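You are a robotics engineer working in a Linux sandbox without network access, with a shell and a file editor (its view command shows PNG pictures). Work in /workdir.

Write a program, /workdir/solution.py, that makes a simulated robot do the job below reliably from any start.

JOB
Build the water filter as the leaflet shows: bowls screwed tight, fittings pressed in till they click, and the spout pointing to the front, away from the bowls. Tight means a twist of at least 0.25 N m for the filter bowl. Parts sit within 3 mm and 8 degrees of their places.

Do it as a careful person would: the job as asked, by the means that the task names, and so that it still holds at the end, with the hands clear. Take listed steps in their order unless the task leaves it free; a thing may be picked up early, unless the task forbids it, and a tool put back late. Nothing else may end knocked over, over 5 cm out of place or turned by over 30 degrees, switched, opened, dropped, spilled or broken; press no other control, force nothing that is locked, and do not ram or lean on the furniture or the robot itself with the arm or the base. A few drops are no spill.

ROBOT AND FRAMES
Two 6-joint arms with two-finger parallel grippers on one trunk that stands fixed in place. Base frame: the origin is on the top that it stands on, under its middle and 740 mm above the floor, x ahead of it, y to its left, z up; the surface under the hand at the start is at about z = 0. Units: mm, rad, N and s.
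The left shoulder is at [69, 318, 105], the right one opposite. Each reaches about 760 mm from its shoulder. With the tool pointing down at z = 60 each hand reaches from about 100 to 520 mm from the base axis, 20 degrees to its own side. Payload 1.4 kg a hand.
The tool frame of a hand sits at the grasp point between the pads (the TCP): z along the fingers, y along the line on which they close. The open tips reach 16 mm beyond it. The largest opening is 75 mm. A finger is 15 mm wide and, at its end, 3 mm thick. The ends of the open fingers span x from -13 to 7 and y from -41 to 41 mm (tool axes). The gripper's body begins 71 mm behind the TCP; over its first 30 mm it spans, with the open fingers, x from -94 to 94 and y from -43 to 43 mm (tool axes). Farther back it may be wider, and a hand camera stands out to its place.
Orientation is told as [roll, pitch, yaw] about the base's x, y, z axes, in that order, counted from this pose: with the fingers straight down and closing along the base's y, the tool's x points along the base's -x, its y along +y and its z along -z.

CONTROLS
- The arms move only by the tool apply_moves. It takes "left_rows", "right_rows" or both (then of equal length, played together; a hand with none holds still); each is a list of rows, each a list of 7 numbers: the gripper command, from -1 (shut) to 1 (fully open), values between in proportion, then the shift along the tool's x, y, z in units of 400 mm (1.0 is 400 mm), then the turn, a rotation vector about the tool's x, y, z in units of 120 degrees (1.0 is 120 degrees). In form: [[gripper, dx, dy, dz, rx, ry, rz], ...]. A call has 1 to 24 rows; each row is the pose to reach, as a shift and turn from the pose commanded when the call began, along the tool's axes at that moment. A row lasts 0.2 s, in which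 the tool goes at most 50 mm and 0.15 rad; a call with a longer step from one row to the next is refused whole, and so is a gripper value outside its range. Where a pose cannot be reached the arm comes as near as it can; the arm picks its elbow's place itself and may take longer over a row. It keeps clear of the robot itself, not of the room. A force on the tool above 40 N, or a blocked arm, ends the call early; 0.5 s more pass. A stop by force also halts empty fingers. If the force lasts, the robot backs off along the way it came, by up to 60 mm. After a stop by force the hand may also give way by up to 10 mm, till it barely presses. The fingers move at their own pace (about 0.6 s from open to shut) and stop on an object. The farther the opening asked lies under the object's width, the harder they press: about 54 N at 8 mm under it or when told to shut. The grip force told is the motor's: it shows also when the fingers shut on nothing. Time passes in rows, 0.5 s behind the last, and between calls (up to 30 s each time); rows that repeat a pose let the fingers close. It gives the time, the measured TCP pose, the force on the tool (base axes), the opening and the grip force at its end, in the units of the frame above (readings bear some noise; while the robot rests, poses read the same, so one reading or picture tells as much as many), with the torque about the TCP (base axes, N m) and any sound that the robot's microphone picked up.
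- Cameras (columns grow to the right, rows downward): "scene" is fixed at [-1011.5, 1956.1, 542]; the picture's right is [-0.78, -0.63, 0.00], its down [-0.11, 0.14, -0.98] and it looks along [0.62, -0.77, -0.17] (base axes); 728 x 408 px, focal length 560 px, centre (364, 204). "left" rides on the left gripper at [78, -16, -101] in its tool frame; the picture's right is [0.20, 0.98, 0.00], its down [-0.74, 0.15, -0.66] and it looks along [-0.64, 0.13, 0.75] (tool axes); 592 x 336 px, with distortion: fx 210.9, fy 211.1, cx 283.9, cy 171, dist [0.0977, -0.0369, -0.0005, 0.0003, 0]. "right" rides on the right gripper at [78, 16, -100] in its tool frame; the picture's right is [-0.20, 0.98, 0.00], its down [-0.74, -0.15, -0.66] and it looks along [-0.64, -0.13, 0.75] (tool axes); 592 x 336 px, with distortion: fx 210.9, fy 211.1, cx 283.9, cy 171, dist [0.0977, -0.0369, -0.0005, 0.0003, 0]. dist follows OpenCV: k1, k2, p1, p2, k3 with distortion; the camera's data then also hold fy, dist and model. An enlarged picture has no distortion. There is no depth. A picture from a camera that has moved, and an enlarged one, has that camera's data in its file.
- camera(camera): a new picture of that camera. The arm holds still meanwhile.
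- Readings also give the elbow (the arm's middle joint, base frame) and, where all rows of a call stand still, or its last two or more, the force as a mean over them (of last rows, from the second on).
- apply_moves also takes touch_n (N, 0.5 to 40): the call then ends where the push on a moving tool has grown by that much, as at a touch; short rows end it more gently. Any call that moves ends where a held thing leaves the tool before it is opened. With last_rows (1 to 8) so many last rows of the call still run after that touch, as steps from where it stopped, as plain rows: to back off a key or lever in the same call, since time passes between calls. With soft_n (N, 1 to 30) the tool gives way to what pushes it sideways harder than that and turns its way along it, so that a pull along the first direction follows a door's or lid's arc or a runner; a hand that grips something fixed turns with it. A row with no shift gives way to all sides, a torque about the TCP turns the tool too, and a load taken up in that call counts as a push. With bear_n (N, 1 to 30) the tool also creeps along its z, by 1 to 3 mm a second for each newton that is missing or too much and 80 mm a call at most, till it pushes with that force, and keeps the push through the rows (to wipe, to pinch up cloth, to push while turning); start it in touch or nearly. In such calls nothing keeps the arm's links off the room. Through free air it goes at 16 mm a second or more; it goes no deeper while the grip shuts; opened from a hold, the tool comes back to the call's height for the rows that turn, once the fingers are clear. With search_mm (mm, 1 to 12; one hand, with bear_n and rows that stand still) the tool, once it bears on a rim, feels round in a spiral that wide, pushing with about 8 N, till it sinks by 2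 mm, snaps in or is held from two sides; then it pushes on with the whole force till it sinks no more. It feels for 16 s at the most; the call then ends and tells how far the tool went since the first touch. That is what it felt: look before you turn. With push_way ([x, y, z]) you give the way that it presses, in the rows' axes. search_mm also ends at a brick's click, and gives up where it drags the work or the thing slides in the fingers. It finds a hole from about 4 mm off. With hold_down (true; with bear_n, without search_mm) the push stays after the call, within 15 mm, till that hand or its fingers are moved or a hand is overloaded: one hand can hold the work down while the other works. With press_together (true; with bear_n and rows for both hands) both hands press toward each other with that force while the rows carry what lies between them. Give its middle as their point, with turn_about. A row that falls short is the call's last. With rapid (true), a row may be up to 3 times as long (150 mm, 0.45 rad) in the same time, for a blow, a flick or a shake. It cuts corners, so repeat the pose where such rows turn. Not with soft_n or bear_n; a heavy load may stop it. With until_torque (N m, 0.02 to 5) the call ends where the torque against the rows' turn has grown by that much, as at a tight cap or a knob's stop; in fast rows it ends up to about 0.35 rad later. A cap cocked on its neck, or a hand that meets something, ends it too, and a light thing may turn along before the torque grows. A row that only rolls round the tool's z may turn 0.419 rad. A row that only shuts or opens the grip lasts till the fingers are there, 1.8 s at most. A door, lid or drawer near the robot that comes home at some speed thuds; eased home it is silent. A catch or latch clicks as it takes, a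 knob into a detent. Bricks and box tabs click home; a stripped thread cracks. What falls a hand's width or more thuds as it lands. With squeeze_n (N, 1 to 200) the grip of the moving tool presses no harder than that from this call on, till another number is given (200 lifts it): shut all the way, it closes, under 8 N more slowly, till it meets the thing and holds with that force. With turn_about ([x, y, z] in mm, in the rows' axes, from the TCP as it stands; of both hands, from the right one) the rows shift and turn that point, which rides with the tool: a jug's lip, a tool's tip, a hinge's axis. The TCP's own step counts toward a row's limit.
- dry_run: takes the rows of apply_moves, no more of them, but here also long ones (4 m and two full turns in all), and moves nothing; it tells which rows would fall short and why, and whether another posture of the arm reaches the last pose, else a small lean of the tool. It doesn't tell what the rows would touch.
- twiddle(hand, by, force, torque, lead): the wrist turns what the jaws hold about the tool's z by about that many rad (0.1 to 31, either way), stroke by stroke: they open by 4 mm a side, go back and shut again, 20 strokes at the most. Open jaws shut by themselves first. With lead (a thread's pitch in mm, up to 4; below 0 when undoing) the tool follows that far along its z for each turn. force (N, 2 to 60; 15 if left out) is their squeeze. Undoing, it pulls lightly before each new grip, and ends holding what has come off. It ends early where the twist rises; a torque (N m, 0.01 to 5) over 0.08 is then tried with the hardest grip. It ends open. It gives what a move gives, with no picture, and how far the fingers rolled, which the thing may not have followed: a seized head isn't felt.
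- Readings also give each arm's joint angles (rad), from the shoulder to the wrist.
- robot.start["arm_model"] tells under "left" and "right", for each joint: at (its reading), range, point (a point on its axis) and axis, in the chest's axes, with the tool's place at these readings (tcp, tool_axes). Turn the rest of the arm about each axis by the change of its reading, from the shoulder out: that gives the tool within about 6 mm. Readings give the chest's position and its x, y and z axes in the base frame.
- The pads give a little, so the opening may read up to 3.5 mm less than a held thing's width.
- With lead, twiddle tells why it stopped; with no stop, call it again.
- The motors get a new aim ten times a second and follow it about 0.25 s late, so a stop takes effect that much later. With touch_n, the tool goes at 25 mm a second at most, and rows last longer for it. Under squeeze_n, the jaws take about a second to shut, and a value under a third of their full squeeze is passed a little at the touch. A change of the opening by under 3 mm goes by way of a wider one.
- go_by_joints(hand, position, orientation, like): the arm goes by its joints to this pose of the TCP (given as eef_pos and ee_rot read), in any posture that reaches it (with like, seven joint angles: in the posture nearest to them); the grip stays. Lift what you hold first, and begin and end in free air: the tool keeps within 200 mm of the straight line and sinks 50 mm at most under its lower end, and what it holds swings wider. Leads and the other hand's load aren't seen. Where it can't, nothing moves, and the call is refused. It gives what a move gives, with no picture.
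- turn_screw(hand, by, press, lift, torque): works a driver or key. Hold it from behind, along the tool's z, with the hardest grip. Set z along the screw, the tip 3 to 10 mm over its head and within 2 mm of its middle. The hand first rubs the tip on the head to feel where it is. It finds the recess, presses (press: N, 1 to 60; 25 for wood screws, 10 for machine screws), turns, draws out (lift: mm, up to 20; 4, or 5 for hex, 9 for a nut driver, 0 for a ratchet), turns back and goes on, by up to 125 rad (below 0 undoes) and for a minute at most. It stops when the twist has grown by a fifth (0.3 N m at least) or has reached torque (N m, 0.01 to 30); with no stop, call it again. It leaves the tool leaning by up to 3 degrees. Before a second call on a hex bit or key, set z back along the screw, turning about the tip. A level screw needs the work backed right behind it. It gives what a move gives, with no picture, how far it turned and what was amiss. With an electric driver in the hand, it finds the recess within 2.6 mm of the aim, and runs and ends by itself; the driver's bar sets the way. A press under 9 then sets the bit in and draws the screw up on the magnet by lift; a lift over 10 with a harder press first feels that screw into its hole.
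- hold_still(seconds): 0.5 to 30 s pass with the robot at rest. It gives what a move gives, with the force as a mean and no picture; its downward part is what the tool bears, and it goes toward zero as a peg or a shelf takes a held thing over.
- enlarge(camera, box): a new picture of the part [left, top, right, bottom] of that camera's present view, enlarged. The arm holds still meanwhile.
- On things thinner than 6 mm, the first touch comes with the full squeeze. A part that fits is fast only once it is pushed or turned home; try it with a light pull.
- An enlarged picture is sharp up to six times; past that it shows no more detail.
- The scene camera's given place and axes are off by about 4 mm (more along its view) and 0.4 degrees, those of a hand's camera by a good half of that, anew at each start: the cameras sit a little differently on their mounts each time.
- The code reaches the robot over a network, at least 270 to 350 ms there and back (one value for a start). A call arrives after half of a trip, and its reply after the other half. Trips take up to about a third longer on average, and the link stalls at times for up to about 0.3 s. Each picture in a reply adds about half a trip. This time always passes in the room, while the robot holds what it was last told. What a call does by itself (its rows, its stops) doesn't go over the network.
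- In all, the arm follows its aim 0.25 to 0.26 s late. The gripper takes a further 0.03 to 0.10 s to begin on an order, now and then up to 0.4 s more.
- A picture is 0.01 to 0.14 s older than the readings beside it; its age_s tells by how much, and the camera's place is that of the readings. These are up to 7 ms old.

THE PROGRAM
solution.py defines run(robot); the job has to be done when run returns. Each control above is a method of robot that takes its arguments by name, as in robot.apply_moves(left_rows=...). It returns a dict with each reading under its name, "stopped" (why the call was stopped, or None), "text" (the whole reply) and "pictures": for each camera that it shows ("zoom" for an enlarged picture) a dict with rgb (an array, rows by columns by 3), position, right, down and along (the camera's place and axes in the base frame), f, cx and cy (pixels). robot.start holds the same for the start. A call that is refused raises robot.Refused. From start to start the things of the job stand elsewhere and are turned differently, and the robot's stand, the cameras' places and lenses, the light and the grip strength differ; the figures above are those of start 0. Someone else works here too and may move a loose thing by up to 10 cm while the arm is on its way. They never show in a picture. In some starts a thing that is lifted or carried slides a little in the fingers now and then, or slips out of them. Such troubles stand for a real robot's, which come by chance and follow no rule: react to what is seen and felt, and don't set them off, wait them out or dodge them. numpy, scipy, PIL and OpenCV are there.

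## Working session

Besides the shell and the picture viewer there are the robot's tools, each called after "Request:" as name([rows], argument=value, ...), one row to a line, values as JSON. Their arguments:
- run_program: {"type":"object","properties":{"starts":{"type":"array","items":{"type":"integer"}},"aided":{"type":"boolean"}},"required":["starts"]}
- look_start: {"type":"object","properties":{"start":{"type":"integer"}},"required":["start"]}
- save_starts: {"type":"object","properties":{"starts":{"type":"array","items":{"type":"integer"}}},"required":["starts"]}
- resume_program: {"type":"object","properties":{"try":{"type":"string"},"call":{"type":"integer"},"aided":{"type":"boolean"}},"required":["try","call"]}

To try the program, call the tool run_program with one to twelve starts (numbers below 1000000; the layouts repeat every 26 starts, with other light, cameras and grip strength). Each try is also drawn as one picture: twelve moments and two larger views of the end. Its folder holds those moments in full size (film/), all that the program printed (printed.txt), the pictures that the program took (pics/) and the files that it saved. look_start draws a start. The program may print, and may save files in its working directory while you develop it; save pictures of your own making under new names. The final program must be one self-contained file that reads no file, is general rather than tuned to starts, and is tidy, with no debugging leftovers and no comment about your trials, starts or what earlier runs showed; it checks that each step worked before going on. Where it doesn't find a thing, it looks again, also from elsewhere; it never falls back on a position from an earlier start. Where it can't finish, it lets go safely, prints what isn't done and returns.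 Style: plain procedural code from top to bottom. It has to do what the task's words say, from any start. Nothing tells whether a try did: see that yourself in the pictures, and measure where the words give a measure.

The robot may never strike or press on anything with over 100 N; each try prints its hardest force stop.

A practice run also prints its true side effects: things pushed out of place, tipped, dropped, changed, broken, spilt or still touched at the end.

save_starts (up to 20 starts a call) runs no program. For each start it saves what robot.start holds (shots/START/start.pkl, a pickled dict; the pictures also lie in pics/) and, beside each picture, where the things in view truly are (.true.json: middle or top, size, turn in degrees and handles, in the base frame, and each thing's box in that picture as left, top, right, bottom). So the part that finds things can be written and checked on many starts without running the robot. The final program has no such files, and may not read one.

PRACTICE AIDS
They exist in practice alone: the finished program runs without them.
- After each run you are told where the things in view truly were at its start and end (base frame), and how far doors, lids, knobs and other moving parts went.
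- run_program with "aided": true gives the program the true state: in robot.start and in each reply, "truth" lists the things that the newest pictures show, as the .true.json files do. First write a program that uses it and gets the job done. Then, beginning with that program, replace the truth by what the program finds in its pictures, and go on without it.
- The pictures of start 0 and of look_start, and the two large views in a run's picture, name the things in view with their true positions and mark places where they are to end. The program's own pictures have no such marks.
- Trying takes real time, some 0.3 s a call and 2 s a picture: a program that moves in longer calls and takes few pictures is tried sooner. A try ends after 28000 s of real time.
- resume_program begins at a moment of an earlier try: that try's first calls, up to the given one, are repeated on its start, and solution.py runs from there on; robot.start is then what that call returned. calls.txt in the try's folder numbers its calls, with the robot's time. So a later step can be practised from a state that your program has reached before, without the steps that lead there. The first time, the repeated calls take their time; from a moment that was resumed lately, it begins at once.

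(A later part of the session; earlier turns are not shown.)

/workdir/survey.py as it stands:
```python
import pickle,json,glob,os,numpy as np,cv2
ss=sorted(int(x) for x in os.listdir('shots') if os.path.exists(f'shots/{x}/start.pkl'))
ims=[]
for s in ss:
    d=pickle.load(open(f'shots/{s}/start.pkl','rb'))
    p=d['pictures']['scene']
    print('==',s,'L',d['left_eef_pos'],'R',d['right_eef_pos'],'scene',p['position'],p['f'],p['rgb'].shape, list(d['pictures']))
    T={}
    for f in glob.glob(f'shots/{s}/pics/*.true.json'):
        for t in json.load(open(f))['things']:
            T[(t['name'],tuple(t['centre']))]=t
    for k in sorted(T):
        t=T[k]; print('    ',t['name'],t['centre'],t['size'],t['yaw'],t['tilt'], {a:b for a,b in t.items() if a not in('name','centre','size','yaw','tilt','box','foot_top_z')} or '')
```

```bash
cd /workdir && cat src/g_survey.py src/h_find.py
```

```text
# ---------------------------------------------------------------- colours

# Hue, its tolerance, and the least and greatest saturation.
TINTS = {"red": (0, 13, 0.45, 2), "orange": (24, 11, 0.52, 2), "blue": (217, 17, 0.42, 2),
         "wood": (22, 12, 0.3, 0.7), "yellow": (46, 10, 0.42, 2), "purple": (272, 25, 0.25, 2)}


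def colour_map(balanced, colour):
    """How well each pixel has a colour (0 to 1), in a picture where the table's grey is 1."""
    hue, strength, value = cv2.split(cv2.cvtColor(balanced, cv2.COLOR_RGB2HSV))

    def over(x, limit, soft):
        return np.clip((x - limit) / soft + 0.5, 0, 1)
    if colour == "black":
        return over(-value, -0.6, 0.15) * over(-strength, -0.35, 0.1)
    if colour == "white":
        return over(value, 1.1, 0.2) * over(-strength, -0.2, 0.1)
    if colour == "chrome":
        return over(value, 0.55, 0.2) * over(-strength, -0.35, 0.2)
    if colour == "grey":
        return over(value, 0.55, 0.2) * over(-strength, -0.15, 0.06)
    middle, width, least, most = TINTS[colour]
    return (over(-np.abs((hue - middle + 180) % 360 - 180), -width, 4) * over(strength, least, 0.1)
            * over(-strength, -most, 0.1) * (value > 0.15))


# ---------------------------------------------------------------- calibration on the base

def colour_spots(view, colour, height):
    """Where the small blobs of a colour would be if they were at this height."""
    mask = (colour_map(view["balanced"], colour) * view["open"] > 0.5).astype(np.uint8)
    _, _, stats, middles = cv2.connectedComponentsWithStats(mask)
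    camera = view_camera(view)
    rays = to_rays(view, middles[1:]) @ camera[:3, :3].T
    far = (height - camera[2, 3]) / np.minimum(rays[:, 2], -1e-3)
    size = np.sqrt(stats[1:, 4]) * far / view["f"]
    return (camera[:3, 3] + far[:, None] * rays)[(size > 11) & (size < 45) & (far < 700)]


def sight_base(view, hiders=()):
    """Finds the base in one picture from its orange, blue and red ports, wherever it stands."""
    spots = [colour_spots(view, colour, PORT_TOP - 5) for colour in ("orange", "blue", "red")]
    guesses, span = [], PORTS[2][0] - PORTS[0][0]
    for orange, blue, red in itertools.product(*spots):
        wrong = np.linalg.norm(orange + red - 2 * blue) + 0.5 * abs(np.linalg.norm(red - orange) - span)
        if wrong < 45:
            guesses.append((wrong, orange, blue, red))
    best, eye = None, view_camera(view)[:3, 3]
    for _, *found in sorted(guesses, key=lambda guess: guess[0])[:3]:
        orange, _, red = found = eye + (np.array(found) - eye) * span / np.linalg.norm(found[2] - found[0])
        guess = (pose(place=found.mean(0)) @ about(2, np.arctan2(*(red - orange)[1::-1]))
                 @ shift(-PORTS[1][0], -PORTS[1][1], 5 - PORT_TOP))
        for tilt in (0, -0.07, 0.07):
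            line = shift(0, PORTS[1][1], PORT_TOP - 5)
            result = fit([view], BASE, guess @ line @ about(0, tilt) @ inv(line), (15, 15, 15, 0.1, 0.1, 0.1), 6, hiders)
            result = fit([view], BASE, result["pose"], (15, 15, 15, 0.1, 0.1, 0.1), 2, hiders)
            if result["count"] > 80 and result["score"] > (best["score"] if best else 0.55):
                best = result
            if best and best["score"] > 0.7:
                return best
    return best


def calibrate():
    """Finds the arms' errors and the base's place that best explain all sightings of the base. In the
    middle of an arm's range, with the tool pointing down, its readings of place are nearly true."""
    count, base = len(ERROR_SPREAD), WORLD["base"]
    x = np.r_[ARMS["left"]["error"], ARMS["right"]["error"], base[:2, 3], np.arctan2(base[1, 0], base[0, 0])]
    prior = np.diag(np.r_[ERROR_SPREAD, ERROR_SPREAD, 1e6, 1e6, 1e3] ** -2)
    terms = [(hand, None, None, np.eye(3) / 2.5 ** 2) for hand in SIDE]
    for view, seen, weight in WORLD["sightings"]:
        spread = inv(weight + 1e-6 * np.eye(6)) + np.diag(np.r_[[0.5] * 3, [0.1 * DEG] * 3] ** 2)
        terms.append((view["hand"], view, inv(seen), inv(spread)))

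    def adopt(x):
        ARMS["left"]["error"], ARMS["right"]["error"] = x[:count], x[count:-3]
        WORLD["base"] = shift(x[-3], x[-2], 0) @ about(2, x[-1])

    def mismatch(x, hand, view, unseen):
        adopt(x)
        if view is None:
            return (tool_at(hand, true_joints(ARMS[hand]["error"], HOME)) - links(hand, HOME)[-1])[:3, 3]
        return to_six(unseen @ inv(view_camera(view)) @ WORLD["base"])

    for turn in range(5):
        matrix, vector = prior.copy(), -prior @ x
        for *term, weight in terms:
            residual = mismatch(x, *term)
            first = 0 if term[0] == "left" else count
            slopes = np.zeros((len(residual), len(x)))
            for k in [*range(first, first + count), -3, -2, -1]:
                slopes[:, k] = (mismatch(x + 1e-5 * np.eye(len(x))[k], *term) - residual) / 1e-5
            weight = weight / (1 + (turn > 1) * residual @ weight @ residual / 20)
            matrix += slopes.T @ weight @ slopes
            vector -= slopes.T @ weight @ residual
        x = x + np.linalg.solve(matrix, vector)
    adopt(x)


def add_sighting(view):
    """Adds a picture to the calibration if the base shows in it, sharpened by an enlarged one."""
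    result = sight_base(view)
    if result is None and sum(v["hand"] == view["hand"] for v, _, _ in WORLD["sightings"]) >= 3:
        result = fit([view], BASE, WORLD["base"], (5, 5, 5, 0.015, 0.015, 0.015), 5)
        result = result if result["score"] > 0.6 and result["count"] > 60 else None
    if result is None:
        return
    marks = place(result["pose"], [(x + dx, y + dy, z) for x, y in PORTS + HEADS
                                   for dx, dy, z in ((-15, -15, DECK), (15, 15, DECK), (0, 0, PEG_TOP))])
    zoom = take_view(view["hand"], marks)
    sharper = fit([zoom], BASE, result["pose"], (5, 5, 5, 0.03, 0.03, 0.03), 2)
    if sharper["score"] > 0.5:
        view, result = zoom, sharper
    if WORLD["base"] is None:
        WORLD["base"] = result["pose"]
    WORLD["sightings"].append((view, inv(view_camera(view)) @ result["pose"], result["weight"]))
    calibrate()


# ---------------------------------------------------------------- looking round

TABLE = np.array(list(itertools.product(np.arange(30, 600, 40), np.arange(-290, 640, 40), [20.0])))


def look_outs(hand):
    """Postures, high above everything, from which the hand's camera looks down."""
    q = RANDOM.uniform([-1.7, -0.7, 0.6, 0.3, -0.9, -1.95], [1.7, 0.9, 2.0, 1.42, 0.9, 1.95], (30000, 6))
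    tools = tool_at(hand, q)
    tips = place(tools, [(0, 40, 16), (0, -40, 16), (-94, 60, -52), (-94, -60, -52), (90, 0, -95)])
    lowest = tips[..., 2].min(1)
    keep = ((lowest > 180) & (lowest < 290) & (tips[..., 0].max(1) < 530) & (tips[..., 0].min(1) > 40)
            & (tips[..., 1].max(1) < 680) & (tips[..., 1].min(1) > -380) & ((tools @ [-0.35, 0, 0.93, 0])[:, 2] < -0.6))
    q = q[keep][:1200]
    return q[clearance(hand, q, FULL_OPENING, robot_obstacles(hand) + thing_obstacles(), load_balls(hand)) > 30]


def sight_quality(hand, q, points):
    """For each posture and point, how well the camera would see it (0 to 1), and the direction of sight."""
    arm = ARMS[hand]
    cameras = tool_at(hand, q) @ camera_mount(hand)
    local = place(inv(cameras), points)
    shown = cv2.erode(open_pixels(arm["lens"], hand, arm["width"], arm["lens"]["rgb"].shape[:2]),
                      np.ones((25, 25)), borderValue=0)
    rays = unit(points - cameras[:, None, :3, 3])
    return (pick(shown, to_pixels(arm["lens"], local)) * np.clip(350 / np.linalg.norm(local, axis=-1), 0, 1) ** 2
            * np.clip(-rays[..., 2] / 0.8, 0, 1) ** 2), rays


def survey_arm(hand, seen):
    """Takes pictures till the arm is calibrated and has covered its side of the table."""
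    pool, visited, views = look_outs(hand), [], []
    own = np.clip(1 + SIDE[hand] * (TABLE[:, 1] - 50) / 200, 0.05, 1)
    for turn in range(16):
        quality, _ = sight_quality(hand, pool, TABLE)
        gain = quality @ (own * 0.4 ** seen)
        sightings = sum(view["hand"] == hand for view, _, _ in WORLD["sightings"])
        if sightings >= 6 and gain.max() < 6:
            break
        worth = gain / gain.max()
        if WORLD["base"] is None:
            worth = quality @ (0.4 ** seen * (np.abs(TABLE[:, 0] - 380) < 100) * (np.abs(TABLE[:, 1] - 200) < 260))
        elif sightings < 6:
            marks = place(WORLD["base"], [(*spot, PORT_TOP) for spot in PORTS + HEADS])
            sight = sight_quality(hand, pool, marks)[0]
            worth = (0.5 + worth) * np.sqrt(sight[:, :3].min(1) * sight.mean(1))
        if visited:
            worth = worth * np.clip(np.linalg.norm(pool[:, None] - visited, axis=-1).min(1), 0, 1.2)
        cost = np.abs(pool - joints_now(hand)).max(1)
        visited.append(pool[(worth / (1 + 0.1 * cost)).argmax()])
        travel(hand, visited[-1])
        views.append(take_view(hand))
        add_sighting(views[-1])
        seen += sight_quality(hand, joints_now(hand)[None], TABLE)[0][0]
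    return views


def look_around(spot, radius, count):
    """Pictures of the surroundings of a spot on the table, from several sides."""
    hand = "left" if spot[1] > 0 else "right"
    hand = hand if ARMS[hand]["held"] is None else other_hand(hand)
    park(other_hand(hand))
    points = np.array([(spot[0] + x, spot[1] + y, 20) for x in (-radius, 0, radius) for y in (-radius, 0, radius)])
    pool = look_outs(hand)
    quality, rays = sight_quality(hand, pool, points)
    views, wanted = [], np.ones_like(quality)
    for _ in range(count):
        best = (quality * wanted).sum(1).argmax()
        travel(hand, pool[best])
        views.append(take_view(hand, None if radius > 60 else np.vstack([points, points + [0, 0, 120]])))
        wanted *= 1 - np.sqrt(quality[best]) * (0.3 + 0.65 * np.exp(-((rays - rays[best]) ** 2).sum(-1) / 0.3 ** 2))
    return views


# ---------------------------------------------------------------- finding things
# The pictures are laid onto level planes. What really is at a plane's height comes out sharp there.

CELL = 2.0
LYING = about(1, np.pi / 2)
# The ways in which each kind can rest: its pose over the spot, and in how many headings to try it.
RESTS = {
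    "knob": [(pose(), 1), (shift(0, 0, 33) @ DOWN, 1), (shift(-22, 0, 13) @ LYING, 24)],
    "nipple": [(pose(), 1), (shift(0, 0, 46) @ DOWN, 1), (shift(-23, 0, 11.5) @ LYING @ about(1, 4 * DEG), 24)],
    "ring": [(shift(0, 0, z), 1) for z in (20, 8, 0)],
    "cartridge": [(pose(), 1), (shift(-42, 0, 18) @ LYING, 36)],
    "bowl": [(pose(), 1), (shift(0, 0, 107) @ DOWN, 1), (shift(-53, 0, 27.3) @ LYING, 36)],
    "spout": [(shift(0, 0, 7), 24)] + [(shift(-65, 0, 15) @ about(1, 94.5 * DEG) @ about(2, a), 48) for a in (0, np.pi)],
}


def chart(views, low, high):
    """An area of the table, with the pictures that show it."""
    xs, ys = (np.arange(a, b, CELL) for a, b in zip(low, high))
    return {"views": [(view, view_camera(view)) for view in views], "planes": {},
            "spots": np.stack(np.meshgrid(xs, ys, indexing="ij"), -1)}


def sights(area, points):
    """For each picture: where a grid of points lies in it, and how much it counts there."""
    for view, camera in area["views"]:
        local = place(inv(camera), points).astype(np.float32)
        far, pixels = np.linalg.norm(local, axis=-1), to_pixels(view, local)
        weight = (cv2.erode(pick(view["open"], pixels), np.ones((3, 3))) * (local[..., 2] > 30)
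                  * np.clip(300 / far, 0, 1) ** 2 * np.clip((camera[2, 3] - points[..., 2]) / far, 0, 1) ** 3)
        yield view, pixels, weight[..., None]


def vote(area, height, colour):
    """The share of the pictures that show a colour at each spot of a plane."""
    votes, total = 0, 0.03
    for view, pixels, weight in sights(area, np.insert(area["spots"], 2, height, axis=-1)):
        votes = votes + weight[..., 0] * pick(colour_map(view["balanced"], colour), pixels)
        total = total + weight[..., 0]
    return votes / total


def lay_out(area, points):
    """At a grid of points: the edges that the pictures agree on (as doubled angles), and their mean colour."""
    edges, colour, total = 0, 0, 0.03
    for view, pixels, weight in sights(area, points):
        tone = pick(view["tone"], pixels)
        dx, dy = cv2.Sobel(tone, -1, 0, 1) / 8, cv2.Sobel(tone, -1, 1, 0) / 8
        doubled = np.stack([(dx * dx - dy * dy).sum(2), 2 * (dx * dy).sum(2)], -1)
        edges = edges + weight * doubled / (np.linalg.norm(doubled, axis=-1, keepdims=True) + 0.06 ** 2)
        colour, total = colour + weight * pick(view["balanced"], pixels), total + weight
    return (edges / total).astype(np.float32), ((colour + 0.03) / total).astype(np.float32)


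def level(area, height, what):
    """One layer of the plane at a height: a colour's map, or a component (0, 1) of the edges."""
    height, planes = 6.5 * round(height / 6.5), area["planes"]
    if height not in planes:
        edges, colour = lay_out(area, np.insert(area["spots"], 2, height, axis=-1))
        planes[height] = {0: edges[..., 0].copy(), 1: edges[..., 1].copy(), "rgb": colour}
    if what not in planes[height]:
        planes[height][what] = colour_map(planes[height]["rgb"], what)
    return planes[height][what]


def gather(area, points, what, weights):
    """For each spot, the weighted mean of a layer at these points round it."""
    size = area["spots"].shape[:2]
    total = np.zeros(size, np.float32)
    for (x, y, z), weight in zip(points, weights):
        to, source = zip(*((slice(max(-k, 0), n - max(k, 0)), slice(max(k, 0), n + min(k, 0)))
                           for k, n in zip((round(x / CELL), round(y / CELL)), size)))
        total[to] += np.float32(weight / len(points)) * level(area, z, what)[source]
    return total


def thin_out(count, most):
    return np.unique(np.linspace(0, count - 1, most).astype(int))


def top_marks(shape):
    """Seen from above: points and directions of a shape's edges, and points on its surface."""
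    points, directions = outline(shape, np.array([0.1, 0, 3000]), 4000)
    keep = np.abs(directions[:, 2]) < 0.7
    keep = np.nonzero(keep)[0][thin_out(keep.sum(), 60)]
    axes = [np.arange(points[:, k].min(), points[:, k].max(), 1.5) for k in (0, 1)] + [np.arange(145, -1, -2.0)]
    grid = np.stack(np.meshgrid(*axes, indexing="ij"), -1)
    inside = np.any([is_inside(body, place(inv(at), grid)) for body, at in shape], 0)
    i, j = np.nonzero(ndimage.binary_erosion(inside.any(2), np.ones((2, 2))))
    surface = grid[i, j, inside[i, j].argmax(1)]
    return points[keep], directions[keep], surface[thin_out(len(surface), 24)]


def candidates(area, kind, colour, floor=0.0):
    """The best matches for a part, in every way that it can rest: (score, pose), best first."""
    found = []
    for rest, headings in RESTS[kind]:
        rest = shift(0, 0, floor) @ rest
        points, directions, surface = top_marks(moved(rest, SHAPES[kind]))
        lengthwise = np.abs(directions[:, 0]) > np.abs(directions[:, 1])
        best, best_turn = 0, 0
        for turn in np.arange(headings) * 2 * np.pi / headings:
            score = gather(area, place(about(2, turn), surface), colour, np.ones(len(surface)))
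            for group in (lengthwise, ~lengthwise):
                turned = place(about(2, turn), points[group])
                doubled = 2 * (np.arctan2(directions[group, 1], directions[group, 0]) + turn)
                agreement = gather(area, turned, 0, -np.cos(doubled)) + gather(area, turned, 1, -np.sin(doubled))
                score *= np.sqrt(np.maximum(agreement, 0))
            best, best_turn = np.maximum(best, score), np.where(score > best, turn, best_turn)
        for i, j in zip(*np.nonzero((best == ndimage.maximum_filter(best, 11)) & (best > 0.08))):
            found.append((best[i, j], shift(*area["spots"][i, j], 0) @ about(2, best_turn[i, j]) @ rest))
    return sorted(found, key=lambda match: -match[0])


def middle_of(kind, frame):
    return place(frame, np.mean([HULLS[kind][0][0], HULLS[kind][-1][1]], 0))


def upended(kind, frame):
    return frame @ shift(0, 0, HULLS[kind][-1][1][2]) @ DOWN


def fit_part(views, kind, frame, doubt, search=3.0, hiders=()):
    """As fit, with the doubt along and about the room's axes, round the part's middle."""
    middle = pose(place=middle_of(kind, frame))
    result = fit(views, moved(inv(middle) @ frame, SHAPES[kind]), middle, doubt, search, hiders)
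    return dict(result, pose=result["pose"] @ inv(middle) @ frame)


def best_fit(views, kind, guesses, doubt, search, hiders=()):
    """Fits a part from one guess after another, till one fits well. Gives the best result."""
    best = None
    for frame in guesses:
        for reach in (search, 1.4):
            result = fit_part(views, kind, frame, doubt, reach, hiders)
            frame = result["pose"]
        if best is None or result["score"] > best["score"] + 0.04:
            best = result
        if best["score"] > 0.62:
            break
    return best


def best_views(area, point, count=5):
    worth = []
    for view, camera in area["views"]:
        local = place(inv(camera), point + 15 * np.vstack([np.eye(3), -np.eye(3)]))
        worth.append(pick(view["open"], to_pixels(view, local)).mean() * view["f"] / np.linalg.norm(local[0]))
    return [area["views"][k][0] for k in np.argsort(worth)[::-1][:count] if worth[k] > 0.3 * max(worth)]


def is_free(kind, frame, others, slack):
    """Whether a part at this pose would leave the other things their room."""
    balls = part_balls(kind, frame)
    return all((distances(balls[:, :3], obstacle) - balls[:, 3]).min() > -slack for obstacle in others)


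def solid_things(skip=None):
    """The base and what is on it, the loose parts, and the robot's feet."""
    return feet_obstacles() + base_obstacles() + [piece for part in WORLD["loose"] if part is not skip
                                                  for piece in part_rods(part["kind"], part["pose"])]


def best_match(area, kind, matches):
    """Of the matches that stand free, the one whose outline fits best: (worth, pose). A match counts less
    where a close look has failed before."""
    best, things = (0.0, None), solid_things()
    rings = [rod(part["pose"][:3, 3] - [0, 0, 30], part["pose"][:3, 3] + [0, 0, 10], 34)
             for part in WORLD["loose"] if part["kind"] == "ring"]
    free = (match for match in matches if is_free(kind, match[1], things + rings, 5))
    for score, frame in itertools.islice(free, 10):
        middle = middle_of(kind, frame)
        score *= 0.6 ** sum(np.linalg.norm(middle - spot) < 15 for spot in WORLD["doubted"])
        if score > 1.4 * best[0]:
            views = best_views(area, middle, 4)
            frame = fit_part(views, kind, frame, (4, 4, 2, 0.02, 0.02, 0.15))["pose"]
            singly = [fit_part([view], kind, frame, (3, 3, 1, 0.01, 0.01, 0.02), 2.5, things) for view in views]
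            share = sum(one["score"] * one["count"] for one in singly) / (sum(one["count"] for one in singly) + 20)
            best = max(best, (score * share ** 1.5 * (1 if frame[2, 2] > 0.9 else 0.9), frame), key=lambda match: match[0])
    return best


def find_racks(area):
    """Wooden boards and the pegs that stand in them, as blocks. The rings' board is left to ring_stand."""
    blocks, away = [], np.ones(area["spots"].shape[:2], bool)
    for part in WORLD["loose"]:
        if part["kind"] == "ring":
            away &= np.linalg.norm(area["spots"] - part["pose"][:2, 3], axis=-1) > 58
    for colour, heights, top, share, least in (("wood", (13,), 19, 0.55, 400), ("yellow", (26, 59), 96, 0.3, 8),
                                               ("purple", (33, 85), 117, 0.25, 8)):
        mask = away & (np.min([vote(area, height, colour) for height in heights], 0) > share)
        count, labels = cv2.connectedComponents(ndimage.binary_opening(mask, np.ones((3, 3))).astype(np.uint8))
        for spots in (area["spots"][labels == k] for k in range(1, count)):
            if len(spots) >= least:
                (x, y), size, angle = cv2.minAreaRect(spots.astype(np.float32))
                half = (max(size[0] / 2, 9), max(size[1] / 2, 9), top)
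                blocks.append(block(shift(x, y, 0) @ about(2, angle * DEG), half))
    return [fixture for fixture in blocks if fixture[1][2] < 20
            or all(is_free(part["kind"], part["pose"], [fixture], 8) for part in WORLD["loose"])]


def ring_stand(area, ring):
    """A ring waits on a bar across a board. The bar's edges show through it and tell its direction."""
    grid = np.stack(np.meshgrid(np.arange(-14, 15, 1.5), np.arange(-14, 15, 1.5), 4, indexing="ij"), -1)[:, :, 0]
    doubled = lay_out(area, grid + ring[:3, 3])[0].mean((0, 1))
    frame = shift(*ring[:2, 3], 0) @ about(2, np.arctan2(-doubled[1], -doubled[0]) / 2)
    return [block(frame, (34, 8, 21)), block(frame, (34, 45, 9))] if 13 < ring[2, 3] < 27 else []


def find_leaflets(area):
    """The leaflets lean back on their stands: their print comes out sharp on the right sloping plane."""
    slope, width, feet = about(1, 30 * DEG), 430, np.arange(450, 640, 8)
    up, across = np.meshgrid(np.arange(10, 170, 3.0), np.arange(-750, 750, 3.0), indexing="ij")
    sheet = place(slope, np.stack([0 * up, across, up], -1))
    sharp = np.array([(lay_out(area, sheet + [x, 0, 0])[0] ** 2).sum(-1).mean(0) for x in feet])
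    sharp = ndimage.uniform_filter1d(sharp, width // 3, axis=1, mode="constant")
    blocks, least = [], 0.3 * sharp.max()
    while sharp.max() > least:
        i, j = np.unravel_index(sharp.argmax(), sharp.shape)
        stands = [block(shift(x, across[0, j], 0) @ slope @ shift(60, 0, 155), (62, width / 2 + 5, 165)) for x in feet[i:]]
        blocks += [stand for stand in stands
                   if all(is_free(part["kind"], part["pose"], [stand], 3) for part in WORLD["loose"])][:1]
        sharp[:, np.abs(across[0] - across[0, j]) < width + 40] = 0
    return blocks


def find_clutter(area):
    """The spots of the table that show something other than a part, or that weren't seen."""
    edges = np.hypot(level(area, 6, 0), level(area, 6, 1))
    busy = ndimage.binary_opening((edges > 0.35) | (vote(area, 0, "grey") < 0.3), np.ones((2, 2)))
    spots = np.insert(area["spots"][busy], 2, 5, axis=-1)
    for part in WORLD["loose"]:
        for piece in part_rods(part["kind"], part["pose"]):
            spots = spots[distances(spots, piece) > 25]
    return spots[::5, :2]


def missing_parts():
    """Kind and colour of each part that is still to be fitted and whose place isn't known, large ones first."""
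    wanted = [step[1:3] for step in STEPS[len(WORLD["fitted"]):]]
    for part in WORLD["loose"] + [arm["held"] for arm in ARMS.values() if arm["held"]]:
        wanted.remove((part["kind"], part["colour"]))
    return sorted(wanted, key=lambda want: ("bowl", "cartridge", "ring", "knob", "nipple", "spout").index(want[0]))


def find_parts(area, least, on_deck=False):
    """Enters the missing parts that an area shows, on the table and, if asked, on the base's deck."""
    matches = {}
    for kind, colour in missing_parts():
        if (kind, colour) not in matches:
            found = candidates(area, kind, colour)
            for match in candidates(area, kind, colour, DECK) if on_deck else ():
                if (np.abs(place(inv(WORLD["base"]), middle_of(kind, match[1]))[:2]) < (155, 60)).all():
                    found.append(match)
            matches[kind, colour] = sorted(found, key=lambda match: -match[0])
        worth, frame = best_match(area, kind, matches[kind, colour])
        if worth > least:
            WORLD["loose"].append({"kind": kind, "colour": colour, "pose": frame, "worth": worth})
            WORLD["fixtures"] += ring_stand(area, frame) if kind == "ring" else []


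def take_stock(views):
    """Enters every missing part that pictures of the whole table show; the first time, the fixtures too."""
    area, first = chart(views, (-40, -340), (660, 700)), WORLD["clutter"] is None
    if first:
        WORLD["fixtures"] = []
    find_parts(area, 0.04, not first)
    if first:
        WORLD["fixtures"] += find_racks(area) + find_leaflets(area)
        WORLD["clutter"] = find_clutter(area)
```

```bash
cd /workdir && cat src/i_plan.py src/j_work.py src/z_run.py
```

```text
# ---------------------------------------------------------------- choosing grasps
# The fingers close square to a part's axis. A grasp is a grip, a lean about the closing line and a
# spin about the part's axis.

# Height of the pinch on the axis, the pinch's x and z in the tool's frame, and how good that grip is.
GRIPS = {"knob": [(23, 0, 5, 1), (24, 1, 9, 0.8)],
         "nipple": [(34, 0, 7, 1), (33, 1, 10.5, 0.8)],
         "ring": [(2.2, 2, 11, 1), (2.2, 2, 13.5, 0.6)],
         "cartridge": [(66, -1, 0, 1), (72, 0, 4, 0.8), (45, 0, 3, 0.7)],
         "bowl": [(76, -1, 0, 1), (90, -1, 0, 0.8), (55, 0, 0, 0.7)],
         "spout": [(95, -1, 2, 1), (78, 0, 5, 0.9), (78, 1, 9.5, 0.7), (60, 1, 8.5, 0.8)]}
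WIDTH = {"knob": 26, "nipple": 16, "ring": 55, "cartridge": 36, "bowl": 54, "spout": 12}
BEST_LEAN = {"knob": 20, "nipple": 20, "ring": 20, "cartridge": 20, "bowl": 35, "spout": 20}
# How far over its seat a part hangs clear.
RISE = {"knob": 20, "nipple": 20, "ring": 46, "cartridge": 28, "bowl": 106, "spout": 20}
# How far over its seat a part meets the opening.
ENTRY = {"knob": 12, "nipple": 12, "ring": 18, "cartridge": 19.8, "bowl": 13.5, "spout": 12}
RING_DROP = 6
# The radius of table that a part needs to be laid down.
FOOTPRINT = {"knob": 30, "nipple": 30, "ring": 35, "cartridge": 45, "bowl": 50, "spout": 75}
STEADY_RESTS = {kind: [RESTS[kind][k] for k in rests] for kind, rests in {
    "knob": [2], "nipple": [2], "ring": [2], "cartridge": [0, 1], "bowl": [0, 2], "spout": [1, 2]}.items()}
LEANS = np.arange(-175, 181, 7.5) * DEG
SPINS = np.arange(0, 360, 10) * DEG
BACK_OFF = 65
GAP = 17


def grasps(kind):
    """Tool poses in the part's frame, by grip, lean and spin."""
    return np.array([about(2, SPINS) @ (shift(0, 0, height) @ about(1, -LEANS) @ DOWN @ shift(-x, 0, -z))[:, None]
                     for height, x, z, _ in GRIPS[kind]])


def rate(hand, kind, tools, rise, obstacles):
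    """How well (0 to 1) the open hand can come to each tool pose, and rise from it."""
    flat = tools.reshape(-1, 4, 4)
    worth = np.zeros(len(flat))
    down = np.nonzero(flat[:, 2, 2] < -0.2)[0]
    path = ([flat[down] @ shift(0, 0, -BACK_OFF * share) for share in (0, 0.25, 0.6, 1)]
            + [shift(0, 0, rise * share) @ flat[down] for share in (0.5, 1)])
    q = joints_for(hand, np.array(path))
    room = joint_room(hand, q).min(0)
    good = np.nonzero((room > 0.04) & (np.abs(q - q[0]).max((0, 2)) < 0.9))[0]
    least = np.full(len(good), 16.0)
    for waypoint in q:
        if len(good):
            least = np.minimum(least, clearance(hand, waypoint[good], WIDTH[kind] + GAP, obstacles, limit=16))
            good, least = good[least > 2], least[least > 2]
    worth[down[good]] = np.sqrt(np.clip(room[good] / 0.3, 0, 1) * (least - 2) / 14)
    return worth.reshape(tools.shape[:-2])


def station_obstacles(part, frame):
    """What the hand has to avoid while it takes or leaves a part at a pose."""
    return thing_obstacles(part, 7) + feet_obstacles() + part_rods(part["kind"], frame, 5)


def station_worth(hand, part, frame, rise):
    return rate(hand, part["kind"], frame @ grasps(part["kind"]), rise, station_obstacles(part, frame))


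def seat_worth(hand, part, seat):
    """The worth of each grasp at the seat. A ring is let go a little above it; a bowl needs room to turn."""
    kind = part["kind"]
    worth = station_worth(hand, part, WORLD["base"] @ seat @ shift(0, 0, RING_DROP * (kind == "ring")), RISE[kind])
    strokes = (5, 8, 11, 14) if kind == "bowl" else (1, 3)
    return np.mean([ndimage.minimum_filter1d(worth, size, mode="wrap") for size in strokes], 0)


def join(kind, at_start, at_end, to_seat):
    """The worth of each grasp for a move from one station to another."""
    at_end = at_end if kind == "spout" else at_end.max(2, keepdims=True)
    lean = np.exp(-0.5 * ((LEANS / DEG - BEST_LEAN[kind]) / 45) ** 2) if to_seat else np.ones(len(LEANS))
    return at_start * at_end * lean[:, None] * np.array([grip[3] for grip in GRIPS[kind]])[:, None, None]


def best_plan(part, hand, worth, station=None):
    """A plan: the part, the hand, the best of the grasps, and where to lay the part down if not at its seat."""
    worth = worth * RANDOM.lognormal(0, WORLD["variety"], worth.shape)
    return {"worth": worth.max(), "part": part, "hand": hand, "station": station,
            "grasp": grasps(part["kind"])[np.unravel_index(worth.argmax(), worth.shape)]}


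def best_of(plans):
    return max(plans, key=lambda plan: plan["worth"], default={"worth": 0.0})


def direct_plan(part, at_seat):
    """The best way to take a part straight to its seat. Both ends of a lying cartridge are alike."""
    plans = []
    for _ in range(2 if part["kind"] == "cartridge" and abs(part["pose"][2, 2]) < 0.5 else 1):
        if plans:
            part["pose"] = upended(part["kind"], part["pose"])
        plans += [dict(best_plan(part, hand, join(part["kind"], station_worth(hand, part, part["pose"], 25),
                                                  at_seat[hand], True)), pose=part["pose"]) for hand in SIDE]
    part["pose"] = best_of(plans)["pose"]
    return best_of(plans)


def free_stations(part):
    """Poses in which a part can be laid down on the bare table, away from everything and in easy reach."""
    spots = np.array(list(itertools.product(np.arange(120, 481, 15), np.arange(-300, 601, 15), [25.0])))
    room = np.min([distances(spots, thing) for thing in thing_obstacles(part)[1:] + feet_obstacles()], 0)
    room = np.minimum(room, KDTree(WORLD["clutter"]).query(spots[:, :2])[0])
    reach = np.hypot(spots[:, 0] - 60, np.abs(spots[:, 1]) - 300)
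    worth = np.minimum(room, 120) - 0.2 * np.abs(reach - 320) - 1000 * (room < FOOTPRINT[part["kind"]] + 10)
    stations = []
    for _ in range(4):
        best = worth.argmax()
        for rest, headings in STEADY_RESTS[part["kind"]] if worth[best] > -500 else ():
            stations += [shift(*spots[best, :2], 0) @ about(2, turn * DEG) @ rest
                         for turn in range(0, 360, 30 if headings > 1 else 360)]
        worth[np.linalg.norm(spots - spots[best], axis=1) < 130] = -1000
    return stations


def port_stations(seat):
    """The spout can wait in its port, not yet pressed in, with any heading that clears the bowls."""
    frames = WORLD["base"] @ seat @ about(2, np.arange(15, 360, 15) * DEG)
    return [frame for frame in frames if is_free("spout", frame @ shift(0, 0, 2), base_obstacles()[len(PORTS) + 1:], -8)]


def detour_plan(part, at_seat, stations):
    """The best way to put a part down so that it can be taken to its seat from there."""
    kind, best = part["kind"], {"worth": 0.0}
    at_start = {hand: station_worth(hand, part, part["pose"], 25) for hand in SIDE}
    for station in stations if any(worth.any() for worth in at_start.values()) else ():
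        there = {hand: station_worth(hand, part, station, 25) for hand in SIDE}
        onward = max(join(kind, there[hand], at_seat[hand], True).max() for hand in SIDE)
        for hand in SIDE:
            worth = join(kind, at_start[hand], there[hand], False)
            best = best_of([best, best_plan(part, hand, worth * onward / (worth + onward + 1e-9), station)])
    return best


def plan_step(kind, colour, seat):
    """The next move for a step: a part straight to its seat, else by a detour, else a neighbour out of the way."""
    parts = [part for part in WORLD["loose"] if (part["kind"], part["colour"]) == (kind, colour)]
    if not parts:
        raise Trouble(f"no {colour} {kind} was found")
    parts = [part for part in parts if is_started(part["pose"], kind, seat)] or parts
    at_seat = {hand: seat_worth(hand, parts[0], seat) for hand in SIDE}
    plan = best_of(direct_plan(part, at_seat) for part in parts)
    if plan["worth"] < 0.12:
        plan = best_of([plan] + [detour_plan(part, at_seat, free_stations(part)) for part in parts if kind != "spout"])
    if plan["worth"] < 0.12 and kind == "spout":
        plan = best_of([plan, detour_plan(parts[0], at_seat, port_stations(seat))])
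    if plan["worth"] < 0.03:
        def gap(other):
            return np.linalg.norm(middle_of(kind, parts[0]["pose"]) - middle_of(other["kind"], other["pose"]))
        for other in sorted((other for other in WORLD["loose"] if 0 < gap(other) < 150), key=gap):
            aside = detour_plan(other, dict.fromkeys(SIDE, np.ones(grasps(other["kind"]).shape[:3])), free_stations(other))
            if aside["worth"] > 0.05:
                return aside
    if plan["worth"] == 0:
        raise Trouble(f"there is no way to take the {kind}")
    return plan


def is_started(frame, kind, seat):
    """Whether a part at this pose has entered its seat."""
    local = inv(WORLD["base"] @ seat) @ frame
    return np.hypot(*local[:2, 3]) < 7 and local[2, 3] < ENTRY[kind] + 1 and local[2, 2] > 0.95


# ---------------------------------------------------------------- taking a part

def extent(kind, frame, margin=0):
    """Points all round a part."""
    balls = part_balls(kind, frame)
    return (balls[:, None, :3] + (balls[:, None, 3:] + margin) * np.vstack([np.eye(3), -np.eye(3)])).reshape(-1, 3)


def look_at_part(hand, part, search):
    """Measures a loose part's pose from close by."""
    kind = part["kind"]
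    view = take_view(hand, extent(kind, part["pose"], 2 * search))
    frame = part["pose"]
    for reach in (search, 1.5):
        result = fit_part([view], kind, frame, (5, 5, 2, 0.02, 0.02, 0.1), reach, solid_things(part))
        frame = result["pose"]
    if result["score"] < 0.35:
        raise Trouble(f"the {kind} isn't where it was seen")
    part["pose"] = frame


def pick_up(hand, part, grasp):
    arm, kind = ARMS[hand], part["kind"]
    travel(hand, reachable(hand, part["pose"] @ grasp @ shift(0, 0, -BACK_OFF)), WIDTH[kind] + GAP)
    look_at_part(hand, part, 5)
    glide(hand, part["pose"] @ grasp @ shift(0, 0, -32))
    look_at_part(hand, part, 2)
    goal = part["pose"] @ grasp
    glide(hand, goal, 8)
    settle(hand, goal, -14 * goal[:3, 2], 1.8)
    in_hand = inv(tool_now(hand)) @ part["pose"]
    set_opening(hand, 0)
    if abs(arm["width"] - WIDTH[kind] + 1) > 4:
        raise Trouble(f"the fingers missed the {kind}")
    WORLD["loose"] = [other for other in WORLD["loose"] if other is not part]
    arm["held"] = dict(part, in_hand=in_hand)
    glide(hand, shift(0, 0, 30) @ tool_now(hand), 8)


# ---------------------------------------------------------------- fitting a part

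def measure_load(hand, view):
    """Measures how the held part sits in the fingers."""
    held = ARMS[hand]["held"]
    tool = view_camera(view) @ inv(camera_mount(hand))
    for reach in (3, 1.2):
        result = fit([view], moved(held["in_hand"], SHAPES[held["kind"]]), tool, (2, 1, 2, 0.015, 0.06, 0.015), reach)
        held["in_hand"] = inv(tool) @ result["pose"] @ held["in_hand"]
    return result["score"]


def assembly():
    return BASE + [piece for part in WORLD["fitted"] for piece in moved(part["seat"], SHAPES[part["kind"]])]


def measure_seat(hand, views, seat):
    """Where a seat is, as this arm sees it in its present posture."""
    held = ARMS[hand]["held"]
    hiders = [] if held is None else part_rods(held["kind"], tool_now(hand) @ held["in_hand"])
    frame = WORLD["base"] @ seat
    for reach in (4, 1.5):
        result = fit(views, moved(inv(seat), assembly()), frame, (4, 4, 3, 0.01, 0.01, 0.02), reach, hiders)
        frame = result["pose"]
    if result["score"] < 0.35:
        raise Trouble("the base isn't where it was seen")
    return frame


def tool_for(hand, frame):
    """The tool pose that puts the held part at a pose; a round part keeps its spin."""
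    in_hand, free_spin = ARMS[hand]["held"]["in_hand"], ARMS[hand]["held"]["kind"] != "spout"
    now = inv(frame) @ tool_now(hand) @ in_hand
    spin = np.arctan2(now[1, 0] - now[0, 1], now[0, 0] + now[1, 1]) if free_spin else 0
    return frame @ about(2, spin) @ inv(in_hand)


def push(hand, goal, point, force, torque=0.0, **options):
    """Aims at a tool pose while pressing down at a point, and twisting clockwise."""
    q = reachable(hand, goal)
    follow(hand, [q], jacobian(hand, q, point).T @ [0, 0, -force, 0, 0, -1000 * torque], learn=0, **options)


def load_pose(hand):
    return tool_now(hand) @ ARMS[hand]["held"]["in_hand"]


def bring_over(hand, seat):
    """Carries the held part to above its seat."""
    held = ARMS[hand]["held"]
    kind, target = held["kind"], WORLD["base"] @ seat
    tools = target @ about(2, np.zeros(1) if kind == "spout" else SPINS) @ inv(held["in_hand"])
    worth = rate(hand, kind, tools, RISE[kind], station_obstacles(held, target))
    if not worth.any():
        raise Trouble(f"the {kind} can't be fitted as it is held")
    best = (worth * ndimage.uniform_filter1d(worth, 3, mode="wrap")).argmax()
    travel(hand, reachable(hand, shift(0, 0, RISE[kind] + 5) @ tools[best]))


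def look_at_work(hand, seat):
    """Measures the held part and its seat in the same pictures. Gives the seat's pose."""
    kind = ARMS[hand]["held"]["kind"]
    near = np.vstack([extent(kind, load_pose(hand)), extent(kind, WORLD["base"] @ seat)])
    views = [take_view(hand), take_view(hand, near)]
    measure_load(hand, views[1])
    return measure_seat(hand, views, seat)


def height_over(hand, frame):
    return (inv(frame) @ load_pose(hand))[2, 3]


def enter(hand, mouth):
    """Lines the held part up over an opening and dips it in, with the shoulder alone: the other joints then
    stay where they are. Tells whether it went in."""
    held = ARMS[hand]["held"]
    q = reachable(hand, tool_for(hand, mouth))
    down = np.eye(6)[1] / -jacobian(hand, q, mouth[:3, 3])[2, 1]
    settle(hand, tool_at(hand, q - 5 * down), (0, 0, 8), (0.9, 0.9, 2.5), held["in_hand"][:3, 3])
    path = joints_now(hand) + np.outer(np.linspace(0, height_over(hand, mouth) + 8, 7)[1:], down)
    for extra in (0, 900, 1800):
        follow(hand, path[-1:] if extra else path, extra * unit(down), learn=0)
        if height_over(hand, mouth) < -4:
            return True
    return False


def let_go(hand):
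    arm = ARMS[hand]
    kind = arm["held"]["kind"]
    set_opening(hand, WIDTH[kind] + GAP)
    arm["held"] = None
    glide(hand, tool_now(hand) @ shift(0, 0, -BACK_OFF))
def begin(robot):
    """Takes stock of the arms and raises both from the table."""
    WORLD.update(robot=robot, base=None, fitted=[], loose=[], sightings=[], heard="",
                 fixtures=[block(shift(300, 100, 0), (400, 700, 145)), block(shift(700, 100, 0), (130, 700, 300))])
    for hand in SIDE:
        ARMS[hand] = {"error": np.zeros(len(ERROR_SPREAD)), "play": np.zeros(6), "way": np.zeros(6),
                      "sag": np.zeros(6), "grip": 1.0, "held": None, "lost": True,
                      "lens": robot.start["pictures"][hand]}
    take_readings(robot.start)
    for hand, arm in ARMS.items():
        arm["order"] = arm["read"].copy()
        arm["mount"] = inv(tool_now(hand)) @ camera_pose(arm["lens"])
    for hand in SIDE:
        tool, heading = tool_now(hand), about(2, ARMS[hand]["read"][0])
        lean = heading @ about(1, -28 * DEG) @ inv(heading)
        glide(hand, pose((lean @ tool)[:3, :3], tool[:3, 3] + [0, 0, 95]), 25)
        renew_order(hand)
```

```bash
cd /workdir && cat dev/trace.py dev/survey.py; ls dev runs; cat build.sh tr.sh
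```

```text
import pickle,time,json,glob,os,sys,functools,traceback
np.set_printoptions(precision=1,suppress=True,linewidth=170)
_T=open('trace.txt','w');_N=[0];_LAST={}
def log(*a):
    print(*a,file=_T,flush=True)
def six(f): return (to_six(f)/[1,1,1,DEG,DEG,DEG]).round(1).tolist()
def slim(v): return {k:x for k,x in v.items() if k not in('tone','open','colours','balanced')}
class Proxy:
    def __init__(s,r): s.r=r;s.start=r.start;s.Refused=r.Refused
    def __getattr__(s,name):
        def call(**k):
            out=getattr(s.r,name)(**k);_N[0]+=1;_LAST.update(out)
            h=[x for x in SIDE if x+'_rows' in k or k.get('hand')==x]
            if h:
                h=h[0];extra=[l for l in out['text'].splitlines() if not l.startswith(('left','right','chest','time'))]
                log(f"  #{_N[0]} t={out['time']:.0f} {name[:5]} {h[0]} n={len(k.get(h+'_rows',[]))} p={out[h+'_eef_pos']} F={out[h+'_force']} M={out[h+'_moment']} w={out[h+'_width']} g={out[h+'_gripper_force']}",*extra)
            else: log(f"  #{_N[0]} {name} {k}")
            return out
        return call
def checkpoint(tag=''):
    w={k:v for k,v in WORLD.items() if k not in('robot','sightings','views')}
    w['sightings']=[(slim(v),a,b) for v,a,b in WORLD['sightings']]
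    pickle.dump(dict(world=w,arms=ARMS,n=_N[0]),open(f'state_{_N[0]}.pkl','wb'));log('CHECKPOINT',_N[0],tag)
def restore(path,robot):
    d=pickle.load(open(path,'rb'));ARMS.update(d['arms']);WORLD.update(d['world'],robot=robot);_N[0]=d['n']
    for a in ARMS.values():
        if 'sag' not in a: a.update(sag=np.zeros(6),way=np.zeros(6))
def overlay(view,shape,frame,img=None,scale=1,colour=(255,255,0)):
    cam=view_camera(view)
    img=cv2.resize(view['rgb'],None,fx=scale,fy=scale,interpolation=cv2.INTER_CUBIC) if img is None else img
    p,_=outline(shape,place(inv(frame),cam[:3,3]),view['f'])
    loc=place(inv(cam)@frame,p)
    for u,v in (to_pixels(view,loc[loc[:,2]>10])+0.5)*scale-0.5:
        if abs(u)<5000 and abs(v)<5000: cv2.circle(img,(int(u*16),int(v*16)),8,colour,-1,cv2.LINE_AA,4)
    return img
_fit=fit;_FITS={};_QUIET=[True]
def fit(views,shape,guess,*a,**k):
    r=_fit(views,shape,guess,*a,**k)
    if not _QUIET[0]:
        log(f"    fit {len(views)}v {len(shape)}b s={r['score']:.2f} n={r['count']} d={six(inv(guess)@r['pose'])}")
        for v in views:
            if 'n' in v:
                _FITS.setdefault(v['n'],{})[len(shape)]=(shape,r['pose']);img=None
                for c,(sh,fr) in zip([(255,255,0),(0,255,255),(0,255,0),(255,0,255)],_FITS[v['n']].values()): img=overlay(v,sh,fr,img,colour=c)
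                cv2.imwrite(f"o{v['n']}.jpg",img[...,::-1])
    return r
_take_view=take_view
def take_view(*a,**k):
    v=_take_view(*a,**k);v['n']=_N[0]
    if not _QUIET[0]: pickle.dump(dict(view=slim(v),arms={h:{k:x for k,x in a.items() if k!='lens'} for h,a in ARMS.items()},world={k:x for k,x in WORLD.items() if k not in('robot','sightings','views')}),open(f'v{_N[0]}.pkl','wb'))
    return v
def traced(f):
    @functools.wraps(f)
    def g(*a,**k):
        log(f.__name__,*[x if isinstance(x,(str,int,float)) else x.get('kind') for x in a if isinstance(x,(str,int,float,dict))])
        return f(*a,**k)
    return g
for _n in 'enter look_at_work pick_up look_at_part bring_over let_go travel settle push measure_load measure_seat'.split():
    if _n in globals(): globals()[_n]=traced(globals()[_n])

_follow=follow;_LAGS=[]
def follow(hand,path,*a,**k):
    q0=ARMS[hand]['read'].copy();_follow(hand,path,*a,**k);arm=ARMS[hand]
    if k.get('learn',True):
        _LAGS.append((hand,arm['read'].copy(),arm['way'].copy(),arm['order']-arm['read'],arm['read']-q0,np.array(_LAST[hand+'_joint angles']),arm['held'] is not None));pickle.dump(_LAGS,open('lags.pkl','wb'))
        log('    miss',(tool_at(hand,path[-1])-tool_now(hand))[:3,3],'sag',(arm['sag']/DEG).round(2).tolist())
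import pickle,time
np.set_printoptions(precision=1,suppress=True,linewidth=160)
def slim(v): return {k:x for k,x in v.items() if k not in('tone','open','colours')}
def run(robot):
    begin(robot)
    seen=np.zeros(len(TABLE));views=[]
    park('right')
    for hand in SIDE:
        v=survey_arm(hand,seen);views+=v;park(hand)
    r=np.array([to_six(inv(s)@inv(view_camera(view))@WORLD['base'])/[1,1,1,DEG,DEG,DEG] for view,s,w in WORLD['sightings']])
    print(len(views),len(r),WORLD['base'][:2,3],np.sqrt((r**2).mean(0)))
    pickle.dump(dict(views=[slim(v) for v in views],arms=ARMS,base=WORLD['base'],seen=seen,sightings=[(slim(v),s,w) for v,s,w in WORLD['sightings']]),open('survey.pkl','wb'))
dev:
close.py
common.py
m1.py
m2.py
survey.py
trace.py

runs:
002_start1
004_start23
005_start12
006_start1
006_start2
007_start22
007_start9
008_start7
009_start7
010_start0
010_start1
011_start0
011_start1
011_start12
011_start14
011_start2
011_start22
011_start25
011_start3
011_start4
011_start9
012_start1
013_start1
014_start1
015_start1
016_start1
017_start1
018_start1
019_start1
020_start1
021_start1
022_start1
023_start3
024_start14
#!/bin/bash
cd /workdir; cat src/*.py "$@" > solution.py; python3 -c "import solution"
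#!/bin/bash
# tr.sh run [from-pattern]
f=$(ls -d runs/$1*/trace.txt|head -1)
grep -v "^    miss\|enlarge\|camera\|^travel\|^measure_\|^look_at\|^settle" $f | cut -c1-200 | sed -e 's/ M=\[[^]]*\]//' -e 's/apply //' -e 's/ g=[0-9.-]*//' -e 's/ t=[0-9]*//' -e 's/, /,/g'
```

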